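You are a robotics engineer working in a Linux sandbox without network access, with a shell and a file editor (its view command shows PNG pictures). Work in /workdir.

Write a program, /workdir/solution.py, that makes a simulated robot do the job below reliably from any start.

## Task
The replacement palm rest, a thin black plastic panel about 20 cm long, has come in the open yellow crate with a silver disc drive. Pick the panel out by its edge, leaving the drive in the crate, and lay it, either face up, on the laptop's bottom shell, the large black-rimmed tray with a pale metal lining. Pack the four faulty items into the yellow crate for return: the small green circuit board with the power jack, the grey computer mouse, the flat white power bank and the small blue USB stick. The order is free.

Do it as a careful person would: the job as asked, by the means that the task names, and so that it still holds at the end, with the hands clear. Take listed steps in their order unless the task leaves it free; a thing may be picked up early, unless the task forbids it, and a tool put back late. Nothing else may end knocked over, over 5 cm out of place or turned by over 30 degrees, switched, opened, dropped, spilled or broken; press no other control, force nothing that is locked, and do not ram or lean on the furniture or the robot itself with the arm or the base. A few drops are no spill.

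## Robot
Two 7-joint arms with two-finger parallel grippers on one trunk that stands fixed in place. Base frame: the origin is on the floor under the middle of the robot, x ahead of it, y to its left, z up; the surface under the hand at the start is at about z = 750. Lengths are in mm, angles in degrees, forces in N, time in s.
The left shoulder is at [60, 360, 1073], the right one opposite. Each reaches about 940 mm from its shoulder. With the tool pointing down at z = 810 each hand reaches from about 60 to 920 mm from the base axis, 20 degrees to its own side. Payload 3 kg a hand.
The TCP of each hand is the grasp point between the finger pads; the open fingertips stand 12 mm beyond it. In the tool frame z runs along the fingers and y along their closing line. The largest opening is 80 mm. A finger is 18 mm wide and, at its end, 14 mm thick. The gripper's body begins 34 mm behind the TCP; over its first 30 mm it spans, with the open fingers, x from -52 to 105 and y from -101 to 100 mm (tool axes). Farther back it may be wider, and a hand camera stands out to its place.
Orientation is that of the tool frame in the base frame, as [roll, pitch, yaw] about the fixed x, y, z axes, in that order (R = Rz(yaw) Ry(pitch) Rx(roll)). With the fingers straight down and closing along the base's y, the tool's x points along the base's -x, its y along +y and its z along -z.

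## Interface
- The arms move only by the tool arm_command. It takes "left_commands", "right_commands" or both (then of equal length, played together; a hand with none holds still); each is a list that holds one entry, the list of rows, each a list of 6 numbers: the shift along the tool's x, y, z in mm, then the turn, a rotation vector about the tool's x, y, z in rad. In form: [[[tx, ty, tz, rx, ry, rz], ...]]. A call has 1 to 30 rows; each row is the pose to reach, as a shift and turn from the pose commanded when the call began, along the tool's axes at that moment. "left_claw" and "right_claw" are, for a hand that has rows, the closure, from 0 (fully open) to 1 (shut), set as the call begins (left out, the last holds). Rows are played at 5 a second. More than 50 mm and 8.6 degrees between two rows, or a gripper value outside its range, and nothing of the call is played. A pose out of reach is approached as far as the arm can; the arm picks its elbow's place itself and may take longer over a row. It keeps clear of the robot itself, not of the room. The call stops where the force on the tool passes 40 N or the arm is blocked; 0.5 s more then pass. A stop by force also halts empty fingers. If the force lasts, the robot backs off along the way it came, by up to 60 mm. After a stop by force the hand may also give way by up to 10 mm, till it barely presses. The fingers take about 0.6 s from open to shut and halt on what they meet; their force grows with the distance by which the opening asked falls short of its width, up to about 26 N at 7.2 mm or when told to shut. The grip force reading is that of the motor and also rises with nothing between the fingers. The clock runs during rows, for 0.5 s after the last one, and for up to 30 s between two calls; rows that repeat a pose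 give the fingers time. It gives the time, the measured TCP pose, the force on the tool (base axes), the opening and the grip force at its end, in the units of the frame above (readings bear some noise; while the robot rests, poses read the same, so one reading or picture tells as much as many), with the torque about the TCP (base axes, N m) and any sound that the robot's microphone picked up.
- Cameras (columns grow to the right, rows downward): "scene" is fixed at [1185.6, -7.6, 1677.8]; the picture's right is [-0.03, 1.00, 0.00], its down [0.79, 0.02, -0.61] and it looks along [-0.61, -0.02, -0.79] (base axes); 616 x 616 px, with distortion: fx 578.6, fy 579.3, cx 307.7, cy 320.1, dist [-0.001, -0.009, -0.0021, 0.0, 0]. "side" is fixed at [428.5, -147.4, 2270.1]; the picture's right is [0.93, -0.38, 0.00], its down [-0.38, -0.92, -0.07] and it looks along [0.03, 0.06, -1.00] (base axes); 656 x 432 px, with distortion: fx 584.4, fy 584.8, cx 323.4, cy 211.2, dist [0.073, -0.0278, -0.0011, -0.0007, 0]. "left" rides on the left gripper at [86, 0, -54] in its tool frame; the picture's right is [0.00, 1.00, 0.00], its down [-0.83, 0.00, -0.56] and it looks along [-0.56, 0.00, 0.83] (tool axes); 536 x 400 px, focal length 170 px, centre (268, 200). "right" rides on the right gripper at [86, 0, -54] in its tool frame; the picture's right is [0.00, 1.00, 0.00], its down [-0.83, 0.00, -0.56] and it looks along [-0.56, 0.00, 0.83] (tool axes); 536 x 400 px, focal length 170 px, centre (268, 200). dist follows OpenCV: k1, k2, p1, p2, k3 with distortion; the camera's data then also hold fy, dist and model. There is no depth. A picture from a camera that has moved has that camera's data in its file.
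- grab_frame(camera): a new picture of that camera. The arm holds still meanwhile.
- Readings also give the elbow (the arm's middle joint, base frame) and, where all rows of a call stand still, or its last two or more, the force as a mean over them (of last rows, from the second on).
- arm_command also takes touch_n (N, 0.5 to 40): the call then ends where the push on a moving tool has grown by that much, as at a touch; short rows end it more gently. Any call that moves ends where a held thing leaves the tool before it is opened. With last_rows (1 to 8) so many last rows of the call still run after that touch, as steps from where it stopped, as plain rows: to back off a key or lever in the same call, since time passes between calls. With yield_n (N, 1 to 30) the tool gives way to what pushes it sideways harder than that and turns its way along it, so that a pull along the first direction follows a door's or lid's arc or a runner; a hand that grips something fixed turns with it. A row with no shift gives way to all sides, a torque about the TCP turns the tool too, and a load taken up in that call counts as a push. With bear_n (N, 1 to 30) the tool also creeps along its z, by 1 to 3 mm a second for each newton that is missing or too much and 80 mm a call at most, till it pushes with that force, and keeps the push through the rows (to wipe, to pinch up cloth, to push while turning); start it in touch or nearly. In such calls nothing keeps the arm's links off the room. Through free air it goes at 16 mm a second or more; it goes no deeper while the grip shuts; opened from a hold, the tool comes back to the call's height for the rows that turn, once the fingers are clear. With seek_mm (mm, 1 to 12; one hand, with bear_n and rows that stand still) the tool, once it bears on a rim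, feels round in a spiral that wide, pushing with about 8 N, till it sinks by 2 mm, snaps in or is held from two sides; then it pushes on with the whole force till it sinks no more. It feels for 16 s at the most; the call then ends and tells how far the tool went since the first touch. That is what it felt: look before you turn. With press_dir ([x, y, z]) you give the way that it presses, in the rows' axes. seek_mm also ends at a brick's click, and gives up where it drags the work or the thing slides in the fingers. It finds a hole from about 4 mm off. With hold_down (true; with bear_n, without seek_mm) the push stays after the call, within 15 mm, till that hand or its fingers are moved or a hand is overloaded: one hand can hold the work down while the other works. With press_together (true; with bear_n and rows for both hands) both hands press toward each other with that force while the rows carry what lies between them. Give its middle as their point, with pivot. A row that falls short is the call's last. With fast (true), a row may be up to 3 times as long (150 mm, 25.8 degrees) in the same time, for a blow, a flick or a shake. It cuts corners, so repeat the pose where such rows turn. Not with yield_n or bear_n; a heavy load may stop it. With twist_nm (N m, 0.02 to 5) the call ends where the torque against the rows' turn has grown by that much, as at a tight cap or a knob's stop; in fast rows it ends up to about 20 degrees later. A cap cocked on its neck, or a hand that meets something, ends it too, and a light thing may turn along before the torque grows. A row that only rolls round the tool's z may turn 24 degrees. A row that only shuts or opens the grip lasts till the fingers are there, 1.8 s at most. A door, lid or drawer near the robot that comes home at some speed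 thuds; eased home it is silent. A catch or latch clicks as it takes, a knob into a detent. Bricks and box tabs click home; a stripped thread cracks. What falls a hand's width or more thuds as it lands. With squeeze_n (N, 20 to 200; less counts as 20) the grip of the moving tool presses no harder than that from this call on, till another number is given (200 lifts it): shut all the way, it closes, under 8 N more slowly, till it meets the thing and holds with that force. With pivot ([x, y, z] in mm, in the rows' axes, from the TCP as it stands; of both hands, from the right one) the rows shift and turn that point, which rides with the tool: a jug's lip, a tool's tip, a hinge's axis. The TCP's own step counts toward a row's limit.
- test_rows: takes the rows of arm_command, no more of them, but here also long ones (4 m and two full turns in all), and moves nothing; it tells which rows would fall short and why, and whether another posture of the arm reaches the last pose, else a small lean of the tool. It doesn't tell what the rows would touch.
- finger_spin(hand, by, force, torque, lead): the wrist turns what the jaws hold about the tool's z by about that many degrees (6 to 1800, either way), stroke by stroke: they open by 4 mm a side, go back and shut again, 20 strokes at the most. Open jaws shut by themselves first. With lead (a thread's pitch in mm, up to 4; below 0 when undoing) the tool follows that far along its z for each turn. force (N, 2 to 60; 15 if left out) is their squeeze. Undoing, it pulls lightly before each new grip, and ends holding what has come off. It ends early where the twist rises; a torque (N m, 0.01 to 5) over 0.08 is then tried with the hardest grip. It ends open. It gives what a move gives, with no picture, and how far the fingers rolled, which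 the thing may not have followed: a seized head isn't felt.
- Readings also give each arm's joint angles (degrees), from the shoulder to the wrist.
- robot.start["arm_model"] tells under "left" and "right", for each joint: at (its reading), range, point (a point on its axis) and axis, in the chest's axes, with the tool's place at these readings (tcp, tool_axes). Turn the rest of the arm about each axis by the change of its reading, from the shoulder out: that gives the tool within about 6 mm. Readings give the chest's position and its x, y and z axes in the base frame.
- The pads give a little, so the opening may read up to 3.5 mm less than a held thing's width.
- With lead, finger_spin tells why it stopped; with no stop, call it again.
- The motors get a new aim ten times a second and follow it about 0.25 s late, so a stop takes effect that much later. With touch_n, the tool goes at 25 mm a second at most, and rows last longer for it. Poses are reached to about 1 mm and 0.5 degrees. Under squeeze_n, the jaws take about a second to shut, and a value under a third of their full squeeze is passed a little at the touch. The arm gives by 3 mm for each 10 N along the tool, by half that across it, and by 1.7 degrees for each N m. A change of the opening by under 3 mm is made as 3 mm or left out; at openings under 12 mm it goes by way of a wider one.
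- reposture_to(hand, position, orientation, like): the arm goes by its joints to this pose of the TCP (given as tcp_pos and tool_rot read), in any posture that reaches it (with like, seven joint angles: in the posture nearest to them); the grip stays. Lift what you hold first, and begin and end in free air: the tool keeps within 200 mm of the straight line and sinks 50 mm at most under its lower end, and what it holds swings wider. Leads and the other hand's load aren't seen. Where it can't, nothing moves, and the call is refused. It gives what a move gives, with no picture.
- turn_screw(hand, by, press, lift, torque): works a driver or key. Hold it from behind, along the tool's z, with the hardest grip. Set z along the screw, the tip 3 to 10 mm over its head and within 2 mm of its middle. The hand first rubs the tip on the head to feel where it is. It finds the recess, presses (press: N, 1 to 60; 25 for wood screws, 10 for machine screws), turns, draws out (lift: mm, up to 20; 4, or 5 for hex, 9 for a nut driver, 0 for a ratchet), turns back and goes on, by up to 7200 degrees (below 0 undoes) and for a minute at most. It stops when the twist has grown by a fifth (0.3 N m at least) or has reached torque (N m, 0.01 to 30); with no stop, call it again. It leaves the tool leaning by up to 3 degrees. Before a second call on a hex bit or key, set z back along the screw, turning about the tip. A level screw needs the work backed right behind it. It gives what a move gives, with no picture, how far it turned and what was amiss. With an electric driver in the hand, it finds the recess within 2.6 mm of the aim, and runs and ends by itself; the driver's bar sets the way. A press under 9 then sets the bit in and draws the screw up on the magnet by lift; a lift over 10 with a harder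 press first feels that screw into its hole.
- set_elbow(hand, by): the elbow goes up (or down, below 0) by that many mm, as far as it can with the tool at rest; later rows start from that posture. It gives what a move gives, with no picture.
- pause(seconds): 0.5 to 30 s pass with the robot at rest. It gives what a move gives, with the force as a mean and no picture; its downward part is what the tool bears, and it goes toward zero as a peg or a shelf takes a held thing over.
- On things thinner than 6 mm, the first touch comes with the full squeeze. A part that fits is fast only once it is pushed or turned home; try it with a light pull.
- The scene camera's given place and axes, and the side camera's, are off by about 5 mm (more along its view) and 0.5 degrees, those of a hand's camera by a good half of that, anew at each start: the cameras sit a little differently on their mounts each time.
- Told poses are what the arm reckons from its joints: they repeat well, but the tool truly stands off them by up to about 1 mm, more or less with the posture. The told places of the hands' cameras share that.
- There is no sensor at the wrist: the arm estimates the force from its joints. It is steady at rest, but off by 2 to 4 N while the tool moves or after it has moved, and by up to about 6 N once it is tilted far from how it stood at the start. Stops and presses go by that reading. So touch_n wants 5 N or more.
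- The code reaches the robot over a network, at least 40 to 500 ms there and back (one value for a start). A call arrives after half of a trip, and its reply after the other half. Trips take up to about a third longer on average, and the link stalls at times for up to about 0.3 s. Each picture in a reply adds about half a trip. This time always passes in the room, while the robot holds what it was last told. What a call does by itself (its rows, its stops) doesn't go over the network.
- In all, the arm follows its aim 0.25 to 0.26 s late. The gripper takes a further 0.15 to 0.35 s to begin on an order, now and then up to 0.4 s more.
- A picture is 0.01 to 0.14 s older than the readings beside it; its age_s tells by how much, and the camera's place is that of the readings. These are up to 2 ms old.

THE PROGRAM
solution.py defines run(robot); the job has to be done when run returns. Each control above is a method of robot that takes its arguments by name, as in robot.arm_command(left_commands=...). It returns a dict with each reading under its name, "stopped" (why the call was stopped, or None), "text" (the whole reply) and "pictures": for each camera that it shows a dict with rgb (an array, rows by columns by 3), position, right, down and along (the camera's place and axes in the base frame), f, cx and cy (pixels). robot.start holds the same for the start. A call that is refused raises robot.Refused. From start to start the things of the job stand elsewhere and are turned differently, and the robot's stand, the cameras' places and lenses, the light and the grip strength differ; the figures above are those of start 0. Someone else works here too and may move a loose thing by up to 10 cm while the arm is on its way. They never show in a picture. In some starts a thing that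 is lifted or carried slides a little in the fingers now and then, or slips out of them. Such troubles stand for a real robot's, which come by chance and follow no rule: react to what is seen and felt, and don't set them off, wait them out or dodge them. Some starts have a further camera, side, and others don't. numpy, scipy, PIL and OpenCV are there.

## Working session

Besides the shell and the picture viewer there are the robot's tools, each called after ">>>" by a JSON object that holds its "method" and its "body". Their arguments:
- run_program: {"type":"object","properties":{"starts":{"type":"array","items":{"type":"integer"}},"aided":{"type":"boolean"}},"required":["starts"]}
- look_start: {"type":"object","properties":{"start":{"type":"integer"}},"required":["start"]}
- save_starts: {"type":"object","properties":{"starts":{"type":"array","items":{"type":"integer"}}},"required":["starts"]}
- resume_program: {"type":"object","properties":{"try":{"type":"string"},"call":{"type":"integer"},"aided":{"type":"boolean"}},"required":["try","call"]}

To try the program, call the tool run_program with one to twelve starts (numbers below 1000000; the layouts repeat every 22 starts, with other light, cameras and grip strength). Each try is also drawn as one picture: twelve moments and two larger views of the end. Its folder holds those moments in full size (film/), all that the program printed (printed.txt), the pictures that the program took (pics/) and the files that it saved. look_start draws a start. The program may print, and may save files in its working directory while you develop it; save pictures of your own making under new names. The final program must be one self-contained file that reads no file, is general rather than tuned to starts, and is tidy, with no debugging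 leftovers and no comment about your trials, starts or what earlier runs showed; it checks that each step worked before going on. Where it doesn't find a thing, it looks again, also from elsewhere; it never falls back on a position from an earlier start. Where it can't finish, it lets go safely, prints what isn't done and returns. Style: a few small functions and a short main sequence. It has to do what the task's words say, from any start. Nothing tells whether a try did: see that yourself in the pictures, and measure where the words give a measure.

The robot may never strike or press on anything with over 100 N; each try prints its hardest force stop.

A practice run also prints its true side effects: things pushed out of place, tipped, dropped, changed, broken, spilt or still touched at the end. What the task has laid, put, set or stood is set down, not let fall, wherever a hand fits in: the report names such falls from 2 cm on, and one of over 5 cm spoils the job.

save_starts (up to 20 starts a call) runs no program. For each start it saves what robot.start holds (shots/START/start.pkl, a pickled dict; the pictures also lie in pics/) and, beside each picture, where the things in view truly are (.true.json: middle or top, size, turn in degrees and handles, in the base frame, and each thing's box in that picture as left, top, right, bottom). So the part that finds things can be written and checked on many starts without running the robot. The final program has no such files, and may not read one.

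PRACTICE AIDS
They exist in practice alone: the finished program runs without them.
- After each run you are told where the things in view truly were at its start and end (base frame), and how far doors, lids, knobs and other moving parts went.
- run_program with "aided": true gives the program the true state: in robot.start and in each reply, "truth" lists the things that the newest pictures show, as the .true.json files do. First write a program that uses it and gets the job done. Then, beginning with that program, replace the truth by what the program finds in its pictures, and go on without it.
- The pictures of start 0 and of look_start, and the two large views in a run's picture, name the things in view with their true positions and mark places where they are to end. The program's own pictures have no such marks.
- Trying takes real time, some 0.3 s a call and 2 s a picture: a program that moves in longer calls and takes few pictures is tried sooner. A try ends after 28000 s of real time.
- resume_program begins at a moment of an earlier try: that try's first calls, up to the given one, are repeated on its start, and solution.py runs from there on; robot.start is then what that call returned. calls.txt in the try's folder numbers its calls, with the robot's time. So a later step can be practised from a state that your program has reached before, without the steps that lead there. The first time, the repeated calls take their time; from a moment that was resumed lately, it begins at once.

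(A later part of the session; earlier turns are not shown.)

>>> {"method": "run_program", "body": {"starts": [280,281,282,283,284,285,286,287,288,289,290]}}

```text
start 280: the program ran to its end; ended at 474 s after 218 calls; force stops 0; side effects: none; picture: runs/083_start280/film.png
truly, at the start (base frame, mm): palm rest middle [395.0, -44.0, 832.0], turned -167.0 degrees; laptop bottom shell middle [781.0, -17.0, 775.0], turned 90.0 degrees; power bank middle [360.0, 326.0, 758.0], turned 168.0 degrees; parts bin middle [490.0, 7.0, 812.0], turned 13.0 degrees; power jack board middle [339.0, 133.0, 757.0], turned 98.0 degrees; computer mouse middle [543.0, -450.0, 769.0], turned -105.0 degrees; usb stick middle [464.0, 383.0, 754.0], turned 28.0 degrees; tweezers leg middle [602.0, 253.0, 754.0], turned to -0.0 degrees (shut 0.0, open 6.0); tweezers middle [608.0, 256.0, 754.0], turned 90.0 degrees; disc drive middle [359.0, -56.0, 804.0], turned -167.0 degrees; disc drive tray middle [359.0, -67.0, 800.0], slid to 0.0 (shut 0.0, open 95.0); soldering iron cord middle [782.0, -277.0, 777.0]; laptop display middle [796.0, -31.0, 758.0], turned 90.0 degrees; steel parts dish middle [680.0, 300.0, 759.0], turned 86.0 degrees; small plastic cup middle [650.0, 480.0, 772.0], turned 90.0 degrees; display hinge rail middle [841.0, -215.0, 754.0], turned 177.0 degrees
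truly, at the end (base frame, mm): palm rest middle [779.0, -25.0, 786.0], turned -91.0 degrees; laptop bottom shell middle [781.0, -17.0, 775.0], turned 90.0 degrees; power bank middle [484.0, 6.0, 772.0], turned 103.0 degrees; parts bin middle [484.0, 6.0, 812.0], turned 13.0 degrees; power jack board middle [526.0, -48.0, 770.0], turned -167.0 degrees; computer mouse middle [497.0, 4.0, 798.0], turned -77.0 degrees; usb stick middle [529.0, -52.0, 758.0], turned 13.0 degrees
truly, parts that move: tweezers leg turns from 0 (shut) to 6 (open) degrees: -0 at the start, -0 to -0 on the way, -0 at the end; disc drive tray slides from 0 (shut) to 95 (open) mm: 0 at the start, 0 to 0 on the way, 0 at the end; bit case lid turns from 0 (shut) to 180 (open) degrees: 180 at the start, 180 to 180 on the way, 180 at the end; bench socket switch turns from -14 (shut) to 14 (open) degrees: -14 at the start, -14 to -14 on the way, -14 at the end; fan rotor turns from 0 (shut) to 360 (open) degrees: 0 at the start, 0 to 0 on the way, 0 at the end; multimeter dial turns from 0 (shut) to 120 (open) degrees: 0 at the start, 0 to 0 on the way, 0 at the end; board holder jaw slides from 0 (shut) to 60 (open) mm: -0 at the start, -0 to -0 on the way, -0 at the end; disc drive eject button slides from 0 (shut) to 2 (open) mm: -0 at the start, -0 to -0 on the way, -0 at the end
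The drive is not seen lying in the crate; it is left where it is.
Setback: the circuit board has moved

start 281: the program ran to its end; ended at 333 s after 143 calls; force stops 0; side effects: none; picture: runs/083_start281/film.png
truly, at the start (base frame, mm): palm rest middle [360.0, -100.0, 881.0], turned -180.0 degrees; laptop bottom shell middle [731.0, -67.0, 775.0], turned 90.0 degrees; power bank middle [421.0, 464.0, 757.0], turned 20.0 degrees; parts bin middle [381.0, -57.0, 812.0], turned 26.0 degrees; power jack board middle [416.0, 149.0, 757.0], turned 172.0 degrees; computer mouse middle [357.0, -383.0, 769.0], turned -110.0 degrees; usb stick middle [323.0, 130.0, 754.0], turned 40.0 degrees; disc drive middle [356.0, -108.0, 890.0], turned -173.0 degrees; disc drive tray middle [352.0, -119.0, 889.0], slid to 0.0 (shut 0.0, open 95.0); tweezers leg middle [552.0, 203.0, 754.0], turned to -0.0 degrees (shut 0.0, open 6.0); tweezers middle [558.0, 206.0, 754.0], turned 90.0 degrees; steel parts dish middle [630.0, 250.0, 759.0], turned 86.0 degrees; soldering iron cord middle [732.0, -327.0, 777.0]; small plastic cup middle [600.0, 430.0, 772.0], turned 90.0 degrees; laptop display middle [746.0, -81.0, 758.0], turned 90.0 degrees
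truly, at the end (base frame, mm): palm rest middle [725.0, -87.0, 784.0], turned -83.0 degrees; laptop bottom shell middle [731.0, -67.0, 775.0], turned 90.0 degrees; power bank middle [400.0, -88.0, 789.0], turned -64.0 degrees; parts bin middle [385.0, -57.0, 812.0], turned 26.0 degrees; power jack board middle [380.0, -120.0, 778.0], turned -157.0 degrees; computer mouse middle [387.0, -29.0, 791.0], turned -76.0 degrees; usb stick middle [390.0, -137.0, 771.0], turned 22.0 degrees
truly, parts that move: disc drive tray slides from 0 (shut) to 95 (open) mm: 0 at the start, 0 to 0 on the way, 0 at the end; tweezers leg turns from 0 (shut) to 6 (open) degrees: -0 at the start, -0 to -0 on the way, -0 at the end; bit case lid turns from 0 (shut) to 180 (open) degrees: 180 at the start, 180 to 180 on the way, 180 at the end; bench socket switch turns from -14 (shut) to 14 (open) degrees: -14 at the start, -14 to -14 on the way, -14 at the end; fan rotor turns from 0 (shut) to 360 (open) degrees: 0 at the start, 0 to 0 on the way, 0 at the end; multimeter dial turns from 0 (shut) to 120 (open) degrees: 0 at the start, 0 to 0 on the way, 0 at the end

start 282: the program ran to its end; ended at 334 s after 146 calls; force stops 0; side effects: none; picture: runs/083_start282/film.png
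truly, at the start (base frame, mm): palm rest middle [410.0, -50.0, 881.0], turned 180.0 degrees; laptop bottom shell middle [781.0, -17.0, 775.0], turned 90.0 degrees; power bank middle [541.0, 380.0, 758.0], turned -89.0 degrees; parts bin middle [475.0, -33.0, 812.0], turned 63.0 degrees; power jack board middle [360.0, 170.0, 757.0], turned 66.0 degrees; computer mouse middle [472.0, -254.0, 769.0], turned -68.0 degrees; usb stick middle [459.0, 185.0, 754.0], turned -81.0 degrees; disc drive middle [406.0, -58.0, 890.0], turned -173.0 degrees; disc drive tray middle [402.0, -69.0, 889.0], slid to 0.0 (shut 0.0, open 95.0); soldering iron cord middle [782.0, -277.0, 777.0]; small plastic cup middle [650.0, 480.0, 772.0], turned 90.0 degrees; steel parts dish middle [680.0, 300.0, 759.0], turned 86.0 degrees; tweezers leg middle [602.0, 253.0, 754.0], turned to -0.0 degrees (shut 0.0, open 6.0); tweezers middle [608.0, 256.0, 754.0], turned 90.0 degrees; soldering iron plug middle [665.0, -470.0, 807.0], turned 90.0 degrees; foam swab middle [668.0, 534.0, 753.0], turned 1.0 degrees
truly, at the end (base frame, mm): palm rest middle [775.0, 18.0, 784.0], turned 176.0 degrees; laptop bottom shell middle [781.0, -17.0, 775.0], turned 90.0 degrees; power bank middle [475.0, -38.0, 782.0], turned 152.0 degrees; parts bin middle [476.0, -38.0, 812.0], turned 62.0 degrees; power jack board middle [520.0, -103.0, 767.0], turned 67.0 degrees; computer mouse middle [475.0, -35.0, 809.0], turned -24.0 degrees; usb stick middle [527.0, -42.0, 771.0], turned -118.0 degrees
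truly, parts that move: disc drive tray slides from 0 (shut) to 95 (open) mm: 0 at the start, 0 to 0 on the way, 0 at the end; tweezers leg turns from 0 (shut) to 6 (open) degrees: -0 at the start, -0 to -0 on the way, -0 at the end; multimeter dial turns from 0 (shut) to 120 (open) degrees: 0 at the start, 0 to 0 on the way, 0 at the end; bit case lid turns from 0 (shut) to 180 (open) degrees: 180 at the start, 180 to 180 on the way, 180 at the end; bench socket switch turns from -14 (shut) to 14 (open) degrees: -14 at the start, -14 to -14 on the way, -14 at the end; fan rotor turns from 0 (shut) to 360 (open) degrees: 0 at the start, 0 to 0 on the way, 0 at the end

start 283: the program ran to its end; ended at 468 s after 195 calls; force stops 0; side effects: none; picture: runs/083_start283/film.png
truly, at the start (base frame, mm): palm rest middle [499.0, -14.0, 834.0], turned 171.0 degrees; laptop bottom shell middle [881.0, 33.0, 775.0], turned 90.0 degrees; power bank middle [552.0, 419.0, 758.0], turned 74.0 degrees; parts bin middle [597.0, -26.0, 812.0], turned -9.0 degrees; power jack board middle [471.0, 266.0, 757.0], turned -43.0 degrees; computer mouse middle [580.0, -432.0, 769.0], turned 68.0 degrees; usb stick middle [608.0, 219.0, 754.0], turned -31.0 degrees; disc drive middle [477.0, -29.0, 811.0], turned 171.0 degrees; disc drive tray middle [475.0, -39.0, 806.0], slid to 0.0 (shut 0.0, open 95.0); soldering iron plug middle [765.0, -420.0, 807.0], turned 90.0 degrees
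truly, at the end (base frame, mm): palm rest middle [865.0, 49.0, 789.0], turned -121.0 degrees; laptop bottom shell middle [881.0, 33.0, 775.0], turned 90.0 degrees; power bank middle [589.0, -51.0, 782.0], turned -99.0 degrees; parts bin middle [593.0, -26.0, 812.0], turned -9.0 degrees; power jack board middle [611.0, -65.0, 761.0], turned -9.0 degrees; computer mouse middle [592.0, -30.0, 809.0], turned 74.0 degrees; usb stick middle [606.0, -95.0, 758.0], turned 171.0 degrees
truly, parts that move: disc drive tray slides from 0 (shut) to 95 (open) mm: 0 at the start, 0 to 0 on the way, 0 at the end; tweezers leg turns from 0 (shut) to 6 (open) degrees: -0 at the start, -0 to -0 on the way, -0 at the end; fan rotor turns from 0 (shut) to 360 (open) degrees: 0 at the start, 0 to 0 on the way, 0 at the end; bit case lid turns from 0 (shut) to 180 (open) degrees: 180 at the start, 180 to 180 on the way, 180 at the end; multimeter dial turns from 0 (shut) to 120 (open) degrees: 0 at the start, 0 to 0 on the way, 0 at the end; bench socket switch turns from -14 (shut) to 14 (open) degrees: -14 at the start, -14 to -14 on the way, -14 at the end; disc drive eject button slides from 0 (shut) to 2 (open) mm: -0 at the start, -0 to -0 on the way, -0 at the end
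Setback: the left arm was stopped: stopped in row 5 (left hand): the held thing left the tool; the commanded pose is now the measured one
The drive is not seen lying in the crate; it is left where it is.

start 284: the program ran to its end; ended at 324 s after 140 calls; force stops 0; side effects: none; picture: runs/083_start284/film.png
truly, at the start (base frame, mm): palm rest middle [410.0, -50.0, 881.0], turned -180.0 degrees; laptop bottom shell middle [781.0, -17.0, 775.0], turned 90.0 degrees; power bank middle [407.0, 338.0, 758.0], turned 48.0 degrees; parts bin middle [405.0, -120.0, 812.0], turned 2.0 degrees; power jack board middle [439.0, 217.0, 757.0], turned 50.0 degrees; computer mouse middle [506.0, -390.0, 769.0], turned 7.0 degrees; usb stick middle [517.0, 44.0, 754.0], turned 135.0 degrees; disc drive tray middle [402.0, -69.0, 889.0], slid to 0.0 (shut 0.0, open 95.0); disc drive middle [406.0, -58.0, 890.0], turned -173.0 degrees; soldering iron cord middle [782.0, -277.0, 777.0]; soldering iron plug middle [665.0, -470.0, 807.0], turned 90.0 degrees; tweezers middle [608.0, 256.0, 754.0], turned 90.0 degrees; tweezers leg middle [602.0, 253.0, 754.0], turned to -0.0 degrees (shut 0.0, open 6.0); steel parts dish middle [680.0, 300.0, 759.0], turned 86.0 degrees; display hinge rail middle [841.0, -215.0, 754.0], turned 177.0 degrees; laptop display middle [796.0, -31.0, 758.0], turned 90.0 degrees
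truly, at the end (base frame, mm): palm rest middle [782.0, -25.0, 786.0], turned -87.0 degrees; laptop bottom shell middle [781.0, -17.0, 775.0], turned 90.0 degrees; power bank middle [406.0, -119.0, 782.0], turned -87.0 degrees; parts bin middle [406.0, -121.0, 812.0], turned 3.0 degrees; power jack board middle [373.0, -177.0, 783.0], turned 4.0 degrees; computer mouse middle [404.0, -121.0, 809.0], turned 92.0 degrees; usb stick middle [372.0, -183.0, 771.0], turned -175.0 degrees
truly, parts that move: disc drive tray slides from 0 (shut) to 95 (open) mm: 0 at the start, 0 to 0 on the way, 0 at the end; tweezers leg turns from 0 (shut) to 6 (open) degrees: -0 at the start, -0 to -0 on the way, -0 at the end; bit case lid turns from 0 (shut) to 180 (open) degrees: 180 at the start, 180 to 180 on the way, 180 at the end; bench socket switch turns from -14 (shut) to 14 (open) degrees: -14 at the start, -14 to -14 on the way, -14 at the end; fan rotor turns from 0 (shut) to 360 (open) degrees: 0 at the start, 0 to 0 on the way, 0 at the end; multimeter dial turns from 0 (shut) to 120 (open) degrees: 0 at the start, 0 to 0 on the way, 0 at the end

start 285: the program ran to its end; ended at 376 s after 151 calls; force stops 0; side effects: none; picture: runs/083_start285/film.png
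truly, at the start (base frame, mm): palm rest middle [360.0, -100.0, 881.0], turned -180.0 degrees; laptop bottom shell middle [731.0, -67.0, 775.0], turned 90.0 degrees; power bank middle [397.0, 459.0, 757.0], turned -165.0 degrees; parts bin middle [412.0, -129.0, 812.0], turned -88.0 degrees; power jack board middle [376.0, 294.0, 757.0], turned -54.0 degrees; computer mouse middle [374.0, -367.0, 769.0], turned 31.0 degrees; usb stick middle [505.0, 129.0, 754.0], turned 48.0 degrees; tweezers leg middle [552.0, 203.0, 754.0], turned to -0.0 degrees (shut 0.0, open 6.0); tweezers middle [558.0, 206.0, 754.0], turned 90.0 degrees; disc drive middle [356.0, -108.0, 890.0], turned -173.0 degrees; steel parts dish middle [630.0, 250.0, 759.0], turned 86.0 degrees; disc drive tray middle [352.0, -119.0, 889.0], slid to 0.0 (shut 0.0, open 95.0); small plastic cup middle [600.0, 430.0, 772.0], turned 90.0 degrees; foam swab middle [618.0, 484.0, 753.0], turned 1.0 degrees; modem card middle [778.0, 215.0, 754.0], turned 78.0 degrees
truly, at the end (base frame, mm): palm rest middle [734.0, -77.0, 787.0], turned -179.0 degrees; laptop bottom shell middle [731.0, -67.0, 775.0], turned 90.0 degrees; power bank middle [381.0, -123.0, 795.0], turned -179.0 degrees; parts bin middle [410.0, -123.0, 812.0], turned -90.0 degrees; power jack board middle [358.0, -84.0, 783.0], turned -90.0 degrees; computer mouse middle [402.0, -121.0, 821.0], turned 2.0 degrees; usb stick middle [366.0, -86.0, 771.0], turned 91.0 degrees
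truly, parts that move: tweezers leg turns from 0 (shut) to 6 (open) degrees: -0 at the start, -0 to -0 on the way, -0 at the end; disc drive tray slides from 0 (shut) to 95 (open) mm: 0 at the start, 0 to 0 on the way, 0 at the end; multimeter dial turns from 0 (shut) to 120 (open) degrees: 0 at the start, 0 to 0 on the way, 0 at the end; bit case lid turns from 0 (shut) to 180 (open) degrees: 180 at the start, 180 to 180 on the way, 180 at the end; bench socket switch turns from -14 (shut) to 14 (open) degrees: -14 at the start, -14 to -14 on the way, -14 at the end; fan rotor turns from 0 (shut) to 360 (open) degrees: 0 at the start, 0 to 0 on the way, 0 at the end

start 286: the program ran to its end; ended at 361 s after 149 calls; force stops 0; side effects: none; picture: runs/083_start286/film.png
truly, at the start (base frame, mm): palm rest middle [460.0, -50.0, 881.0], turned 180.0 degrees; laptop bottom shell middle [831.0, -17.0, 775.0], turned 90.0 degrees; power bank middle [554.0, 332.0, 758.0], turned -73.0 degrees; parts bin middle [524.0, -16.0, 812.0], turned -130.0 degrees; power jack board middle [392.0, 188.0, 757.0], turned 86.0 degrees; computer mouse middle [456.0, -447.0, 769.0], turned -24.0 degrees; usb stick middle [561.0, 195.0, 754.0], turned 17.0 degrees; disc drive tray middle [452.0, -69.0, 889.0], slid to 0.0 (shut 0.0, open 95.0); disc drive middle [456.0, -58.0, 890.0], turned -173.0 degrees; tweezers leg middle [652.0, 253.0, 754.0], turned to -0.0 degrees (shut 0.0, open 6.0); tweezers middle [658.0, 256.0, 754.0], turned 90.0 degrees; soldering iron plug middle [715.0, -470.0, 807.0], turned 90.0 degrees; soldering iron cord middle [832.0, -277.0, 777.0]
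truly, at the end (base frame, mm): palm rest middle [852.0, -16.0, 782.0], turned -89.0 degrees; laptop bottom shell middle [831.0, -17.0, 775.0], turned 90.0 degrees; power bank middle [519.0, -26.0, 782.0], turned 139.0 degrees; parts bin middle [518.0, -25.0, 812.0], turned -131.0 degrees; power jack board middle [455.0, -16.0, 774.0], turned 50.0 degrees; computer mouse middle [520.0, -21.0, 809.0], turned -31.0 degrees; usb stick middle [485.0, 33.0, 771.0], turned -116.0 degrees
truly, parts that move: disc drive tray slides from 0 (shut) to 95 (open) mm: 0 at the start, 0 to 0 on the way, 0 at the end; tweezers leg turns from 0 (shut) to 6 (open) degrees: -0 at the start, -0 to -0 on the way, -0 at the end; bit case lid turns from 0 (shut) to 180 (open) degrees: 180 at the start, 180 to 180 on the way, 180 at the end; disc drive eject button slides from 0 (shut) to 2 (open) mm: -0 at the start, -0 to -0 on the way, -0 at the end; bench socket switch turns from -14 (shut) to 14 (open) degrees: -14 at the start, -14 to -14 on the way, -14 at the end; fan rotor turns from 0 (shut) to 360 (open) degrees: 0 at the start, 0 to 0 on the way, 0 at the end

start 287: the program ran to its end; ended at 340 s after 156 calls; force stops 0; side effects: none; picture: runs/083_start287/film.png
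truly, at the start (base frame, mm): palm rest middle [361.0, 10.0, 836.0], turned -170.0 degrees; laptop bottom shell middle [731.0, 33.0, 775.0], turned 90.0 degrees; power bank middle [332.0, 395.0, 758.0], turned 156.0 degrees; parts bin middle [400.0, -102.0, 812.0], turned -71.0 degrees; power jack board middle [350.0, 308.0, 757.0], turned 49.0 degrees; computer mouse middle [328.0, -458.0, 769.0], turned -91.0 degrees; usb stick middle [434.0, 271.0, 754.0], turned -21.0 degrees; soldering iron plug middle [615.0, -420.0, 807.0], turned 90.0 degrees; soldering iron cord middle [732.0, -227.0, 777.0]; tweezers leg middle [552.0, 303.0, 754.0], turned to -0.0 degrees (shut 0.0, open 6.0); tweezers middle [558.0, 306.0, 754.0], turned 90.0 degrees; steel parts dish middle [630.0, 350.0, 759.0], turned 86.0 degrees
truly, at the end (base frame, mm): palm rest middle [729.0, 56.0, 785.0], turned -179.0 degrees; laptop bottom shell middle [731.0, 32.0, 775.0], turned 90.0 degrees; power bank middle [377.0, -109.0, 779.0], turned 19.0 degrees; parts bin middle [400.0, -100.0, 812.0], turned -71.0 degrees; power jack board middle [375.0, -92.0, 761.0], turned 21.0 degrees; computer mouse middle [397.0, -104.0, 807.0], turned -160.0 degrees; usb stick middle [332.0, -105.0, 758.0], turned -70.0 degrees
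truly, parts that move: tweezers leg turns from 0 (shut) to 6 (open) degrees: -0 at the start, -0 to -0 on the way, -0 at the end; disc drive tray slides from 0 (shut) to 95 (open) mm: 0 at the start, 0 to 0 on the way, 0 at the end; disc drive eject button slides from 0 (shut) to 2 (open) mm: -0 at the start, -0 to -0 on the way, -0 at the end; bit case lid turns from 0 (shut) to 180 (open) degrees: 180 at the start, 180 to 180 on the way, 180 at the end; fan rotor turns from 0 (shut) to 360 (open) degrees: 0 at the start, 0 to 0 on the way, 0 at the end; bench socket switch turns from -14 (shut) to 14 (open) degrees: -14 at the start, -14 to -14 on the way, -14 at the end; hinge leaf turns from 0 (shut) to 175 (open) degrees: -0 at the start, -0 to -0 on the way, -0 at the end; multimeter dial turns from 0 (shut) to 120 (open) degrees: 0 at the start, 0 to 0 on the way, 0 at the end
The drive is not seen lying in the crate; it is left where it is.

start 288: the program ran to its end; ended at 383 s after 150 calls; force stops 0; side effects: none; picture: runs/083_start288/film.png
truly, at the start (base frame, mm): palm rest middle [360.0, -50.0, 881.0], turned -180.0 degrees; laptop bottom shell middle [731.0, -17.0, 775.0], turned 90.0 degrees; power bank middle [434.0, 476.0, 757.0], turned 99.0 degrees; parts bin middle [394.0, -112.0, 812.0], turned 118.0 degrees; power jack board middle [326.0, 148.0, 757.0], turned -44.0 degrees; computer mouse middle [465.0, -319.0, 769.0], turned 131.0 degrees; usb stick middle [514.0, 115.0, 754.0], turned -148.0 degrees; disc drive tray middle [352.0, -69.0, 889.0], slid to 0.0 (shut 0.0, open 95.0); disc drive middle [356.0, -58.0, 890.0], turned -173.0 degrees; tweezers leg middle [552.0, 253.0, 754.0], turned to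 -0.0 degrees (shut 0.0, open 6.0); tweezers middle [558.0, 256.0, 754.0], turned 90.0 degrees; steel parts dish middle [630.0, 300.0, 759.0], turned 86.0 degrees; small plastic cup middle [600.0, 480.0, 772.0], turned 90.0 degrees; foam swab middle [618.0, 534.0, 753.0], turned 1.0 degrees; modem card middle [778.0, 265.0, 754.0], turned 78.0 degrees; multimeter dial middle [669.0, 600.0, 783.0], turned to 0.0 degrees (shut 0.0, open 120.0)
truly, at the end (base frame, mm): palm rest middle [734.0, -13.0, 782.0], turned 88.0 degrees; laptop bottom shell middle [731.0, -17.0, 775.0], turned 90.0 degrees; power bank middle [392.0, -114.0, 784.0], turned 29.0 degrees; parts bin middle [394.0, -112.0, 812.0], turned 119.0 degrees; power jack board middle [443.0, -120.0, 777.0], turned -61.0 degrees; computer mouse middle [389.0, -116.0, 811.0], turned -145.0 degrees; usb stick middle [423.0, -59.0, 771.0], turned 118.0 degrees
truly, parts that move: disc drive tray slides from 0 (shut) to 95 (open) mm: 0 at the start, 0 to 0 on the way, 0 at the end; tweezers leg turns from 0 (shut) to 6 (open) degrees: -0 at the start, -0 to -0 on the way, -0 at the end; multimeter dial turns from 0 (shut) to 120 (open) degrees: 0 at the start, 0 to 0 on the way, 0 at the end; bit case lid turns from 0 (shut) to 180 (open) degrees: 180 at the start, 180 to 180 on the way, 180 at the end; bench socket switch turns from -14 (shut) to 14 (open) degrees: -14 at the start, -14 to -14 on the way, -14 at the end; fan rotor turns from 0 (shut) to 360 (open) degrees: 0 at the start, 0 to 0 on the way, 0 at the end

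start 289: the program ran to its end; ended at 322 s after 139 calls; force stops 0; side effects: none; picture: runs/083_start289/film.png
truly, at the start (base frame, mm): palm rest middle [460.0, 50.0, 881.0], turned -180.0 degrees; laptop bottom shell middle [831.0, 83.0, 775.0], turned 90.0 degrees; power bank middle [485.0, 436.0, 758.0], turned 167.0 degrees; parts bin middle [518.0, -41.0, 812.0], turned -4.0 degrees; power jack board middle [637.0, 182.0, 757.0], turned -179.0 degrees; computer mouse middle [478.0, -305.0, 769.0], turned 118.0 degrees; usb stick middle [602.0, 253.0, 754.0], turned -142.0 degrees; disc drive tray middle [452.0, 31.0, 889.0], slid to 0.0 (shut 0.0, open 95.0); disc drive middle [456.0, 42.0, 890.0], turned -173.0 degrees; tweezers leg middle [652.0, 353.0, 754.0], turned to -0.0 degrees (shut 0.0, open 6.0); tweezers middle [658.0, 356.0, 754.0], turned 90.0 degrees
truly, at the end (base frame, mm): palm rest middle [842.0, 85.0, 782.0], turned 82.0 degrees; laptop bottom shell middle [831.0, 83.0, 775.0], turned 90.0 degrees; power bank middle [519.0, -82.0, 790.0], turned 86.0 degrees; parts bin middle [522.0, -41.0, 812.0], turned -4.0 degrees; power jack board middle [491.0, -72.0, 774.0], turned -180.0 degrees; computer mouse middle [517.0, -66.0, 818.0], turned 91.0 degrees; usb stick middle [478.0, -104.0, 771.0], turned 177.0 degrees
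truly, parts that move: disc drive tray slides from 0 (shut) to 95 (open) mm: 0 at the start, 0 to 0 on the way, 0 at the end; tweezers leg turns from 0 (shut) to 6 (open) degrees: -0 at the start, -0 to -0 on the way, -0 at the end; bench socket switch turns from -14 (shut) to 14 (open) degrees: -14 at the start, -14 to -14 on the way, -14 at the end; disc drive eject button slides from 0 (shut) to 2 (open) mm: -0 at the start, -0 to -0 on the way, -0 at the end; bit case lid turns from 0 (shut) to 180 (open) degrees: 180 at the start, 180 to 180 on the way, 180 at the end; fan rotor turns from 0 (shut) to 360 (open) degrees: 0 at the start, 0 to 0 on the way, 0 at the end; multimeter dial turns from 0 (shut) to 120 (open) degrees: 0 at the start, 0 to 0 on the way, 0 at the end

start 290: the program ran to its end; ended at 410 s after 180 calls; force stops 0; side effects: none; picture: runs/083_start290/film.png
truly, at the start (base frame, mm): palm rest middle [360.0, -50.0, 881.0], turned 180.0 degrees; laptop bottom shell middle [731.0, -17.0, 775.0], turned 90.0 degrees; power bank middle [305.0, 483.0, 757.0], turned 167.0 degrees; parts bin middle [440.0, -77.0, 812.0], turned -163.0 degrees; power jack board middle [407.0, 142.0, 757.0], turned 132.0 degrees; computer mouse middle [375.0, -288.0, 769.0], turned -5.0 degrees; usb stick middle [352.0, 243.0, 754.0], turned -1.0 degrees; disc drive middle [356.0, -58.0, 890.0], turned -173.0 degrees; disc drive tray middle [352.0, -69.0, 889.0], slid to 0.0 (shut 0.0, open 95.0); tweezers leg middle [552.0, 253.0, 754.0], turned to -0.0 degrees (shut 0.0, open 6.0); tweezers middle [558.0, 256.0, 754.0], turned 90.0 degrees; steel parts dish middle [630.0, 300.0, 759.0], turned 86.0 degrees; small plastic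 cup middle [600.0, 480.0, 772.0], turned 90.0 degrees; soldering iron cord middle [732.0, -277.0, 777.0]; foam swab middle [618.0, 534.0, 753.0], turned 1.0 degrees; laptop display middle [746.0, -31.0, 758.0], turned 90.0 degrees
truly, at the end (base frame, mm): palm rest middle [733.0, -14.0, 786.0], turned 90.0 degrees; laptop bottom shell middle [731.0, -16.0, 775.0], turned 90.0 degrees; power bank middle [444.0, -76.0, 782.0], turned 107.0 degrees; parts bin middle [444.0, -77.0, 812.0], turned -163.0 degrees; power jack board middle [398.0, -24.0, 772.0], turned -162.0 degrees; computer mouse middle [438.0, -78.0, 809.0], turned -73.0 degrees; usb stick middle [403.0, -21.0, 758.0], turned 17.0 degrees
truly, parts that move: disc drive tray slides from 0 (shut) to 95 (open) mm: 0 at the start, 0 to 0 on the way, 0 at the end; tweezers leg turns from 0 (shut) to 6 (open) degrees: -0 at the start, -0 to -0 on the way, -0 at the end; multimeter dial turns from 0 (shut) to 120 (open) degrees: 0 at the start, 0 to 0 on the way, 0 at the end; bit case lid turns from 0 (shut) to 180 (open) degrees: 180 at the start, 180 to 180 on the way, 180 at the end; bench socket switch turns from -14 (shut) to 14 (open) degrees: -14 at the start, -14 to -14 on the way, -14 at the end; fan rotor turns from 0 (shut) to 360 (open) degrees: 0 at the start, 0 to 0 on the way, 0 at the end
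Setback: the panel is not seen lying well on the shell
```

```bash
cd /workdir; cmp solution.py /tmp/final_083.py && echo same; grep -n "open(\|truth\|pickle\|_print\|log(" solution.py; cat dev/ends.py; python3 dev/ends.py 083 v/e83.png 280 281 282 283 284 285 286 287 288 289 290
```

```text
same
import sys
from PIL import Image, ImageDraw
batch, out, starts = sys.argv[1], sys.argv[2], sys.argv[3:]
W, H = 640, 250
cols = 2
sheet = Image.new('RGB', (W * cols, H * ((len(starts) + cols - 1) // cols)))
import glob
for i, s in enumerate(starts):
    last = sorted(glob.glob(f'runs/{batch}_start{s}/film/11_*.png'))[-1]
    a = Image.open(last).convert('RGB')
    w, h = a.size
    a = a.crop((int(w * .1), int(h * .35), int(w * .75), int(h * .95))).resize((270, 250))
    p = sorted(glob.glob(f'runs/{batch}_start{s}/pics/*_left.png') + glob.glob(f'runs/{batch}_start{s}/pics/*_right.png'))[-1]
    b = Image.open(p).convert('RGB').crop((130, 40, 406, 230)).resize((363, 250))
    x, y = (i % cols) * W, (i // cols) * H
    sheet.paste(a, (x, y)); sheet.paste(b, (x + 272, y))
    ImageDraw.Draw(sheet).text((x + 3, y + 3), s, fill=(255, 255, 0))
sheet.save(out)
```

View /workdir/v/e83.png

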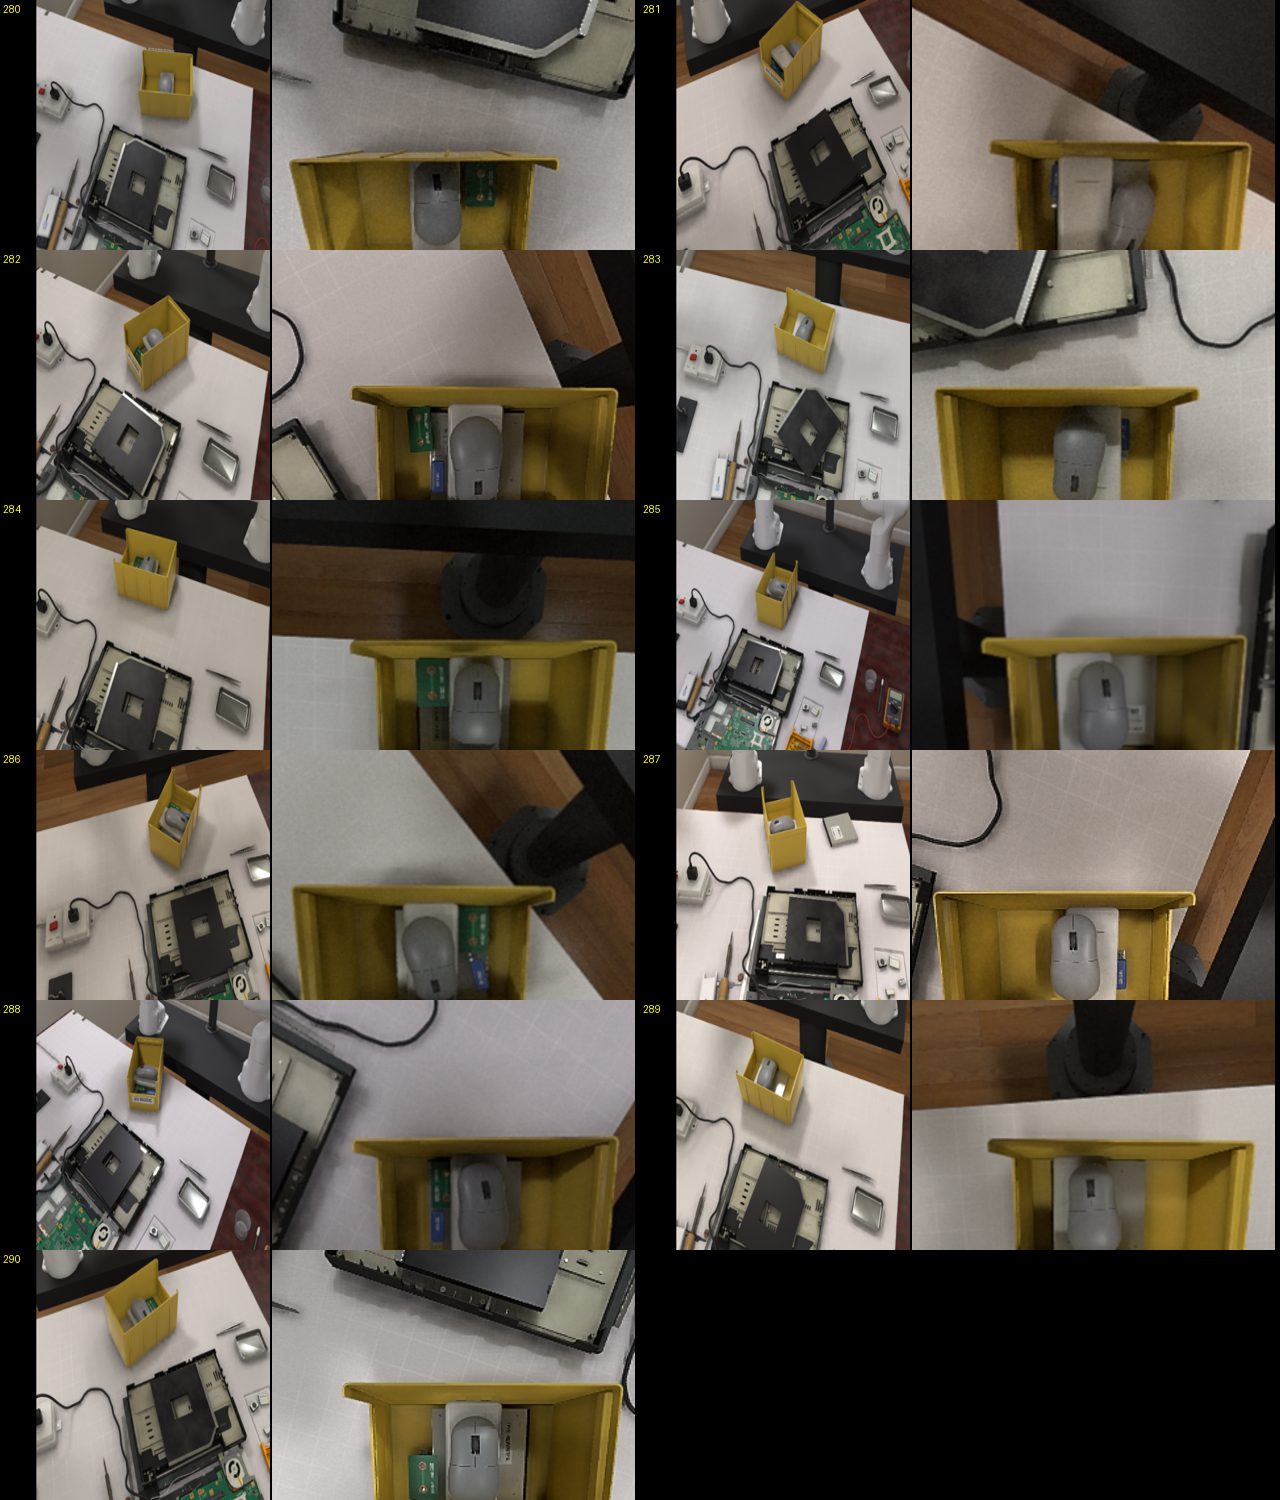

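```bash
cd /workdir; ls runs/083_start283 runs/083_start283/film; cat runs/083_start283/printed.txt; ls runs/083_start283/pics | tr '\n' ' '
```

```text
runs/083_start283:
calls.txt
film
film.png
pics
printed.txt
solution.py

runs/083_start283/film:
00_0s.png
01_25s.png
02_49s.png
03_72s.png
04_103s.png
05_126s.png
06_166s.png
07_211s.png
08_267s.png
09_332s.png
10_391s.png
11_468s.png
Setback: the left arm was stopped: stopped in row 5 (left hand): the held thing left the tool; the commanded pose is now the measured one
The drive is not seen lying in the crate; it is left where it is.
000_left.json 000_left.png 000_right.json 000_right.png 000_scene.json 000_scene.png 000_side.json 000_side.png 005_left.json 005_left.png 007_left.json 007_left.png 011_left.json 011_left.png 016_right.json 016_right.png 019_right.json 019_right.png 022_right.json 022_right.png 025_right.json 025_right.png 028_right.json 028_right.png 031_right.json 031_right.png 036_left.json 036_left.png 040_left.json 040_left.png 043_left.json 043_left.png 046_left.json 046_left.png 051_right.json 051_right.png 082_right.json 082_right.png 085_right.json 085_right.png 087_right.json 087_right.png 093_left.json 093_left.png 096_left.json 096_left.png 098_left.json 098_left.png 101_left.json 101_left.png 106_right.json 106_right.png 125_left.json 125_left.png 130_right.json 130_right.png 134_right.json 134_right.png 136_right.json 136_right.png 138_right.json 138_right.png 140_right.json 140_right.png 145_left.json 145_left.png 148_left.json 148_left.png 156_left.json 156_left.png 164_left.json 164_left.png 167_left.json 167_left.png 174_right.json 174_right.png 180_right.json 180_right.png 187_right.json 187_right.png 193_left.json 193_left.png 196_left.json 196_left.png 202_left.json 202_left.png 210_left.json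 210_left.png 215_right.json 215_right.png 218_right.json 218_right.png 223_right.json 223_right.png 230_right.json 230_right.png 
```

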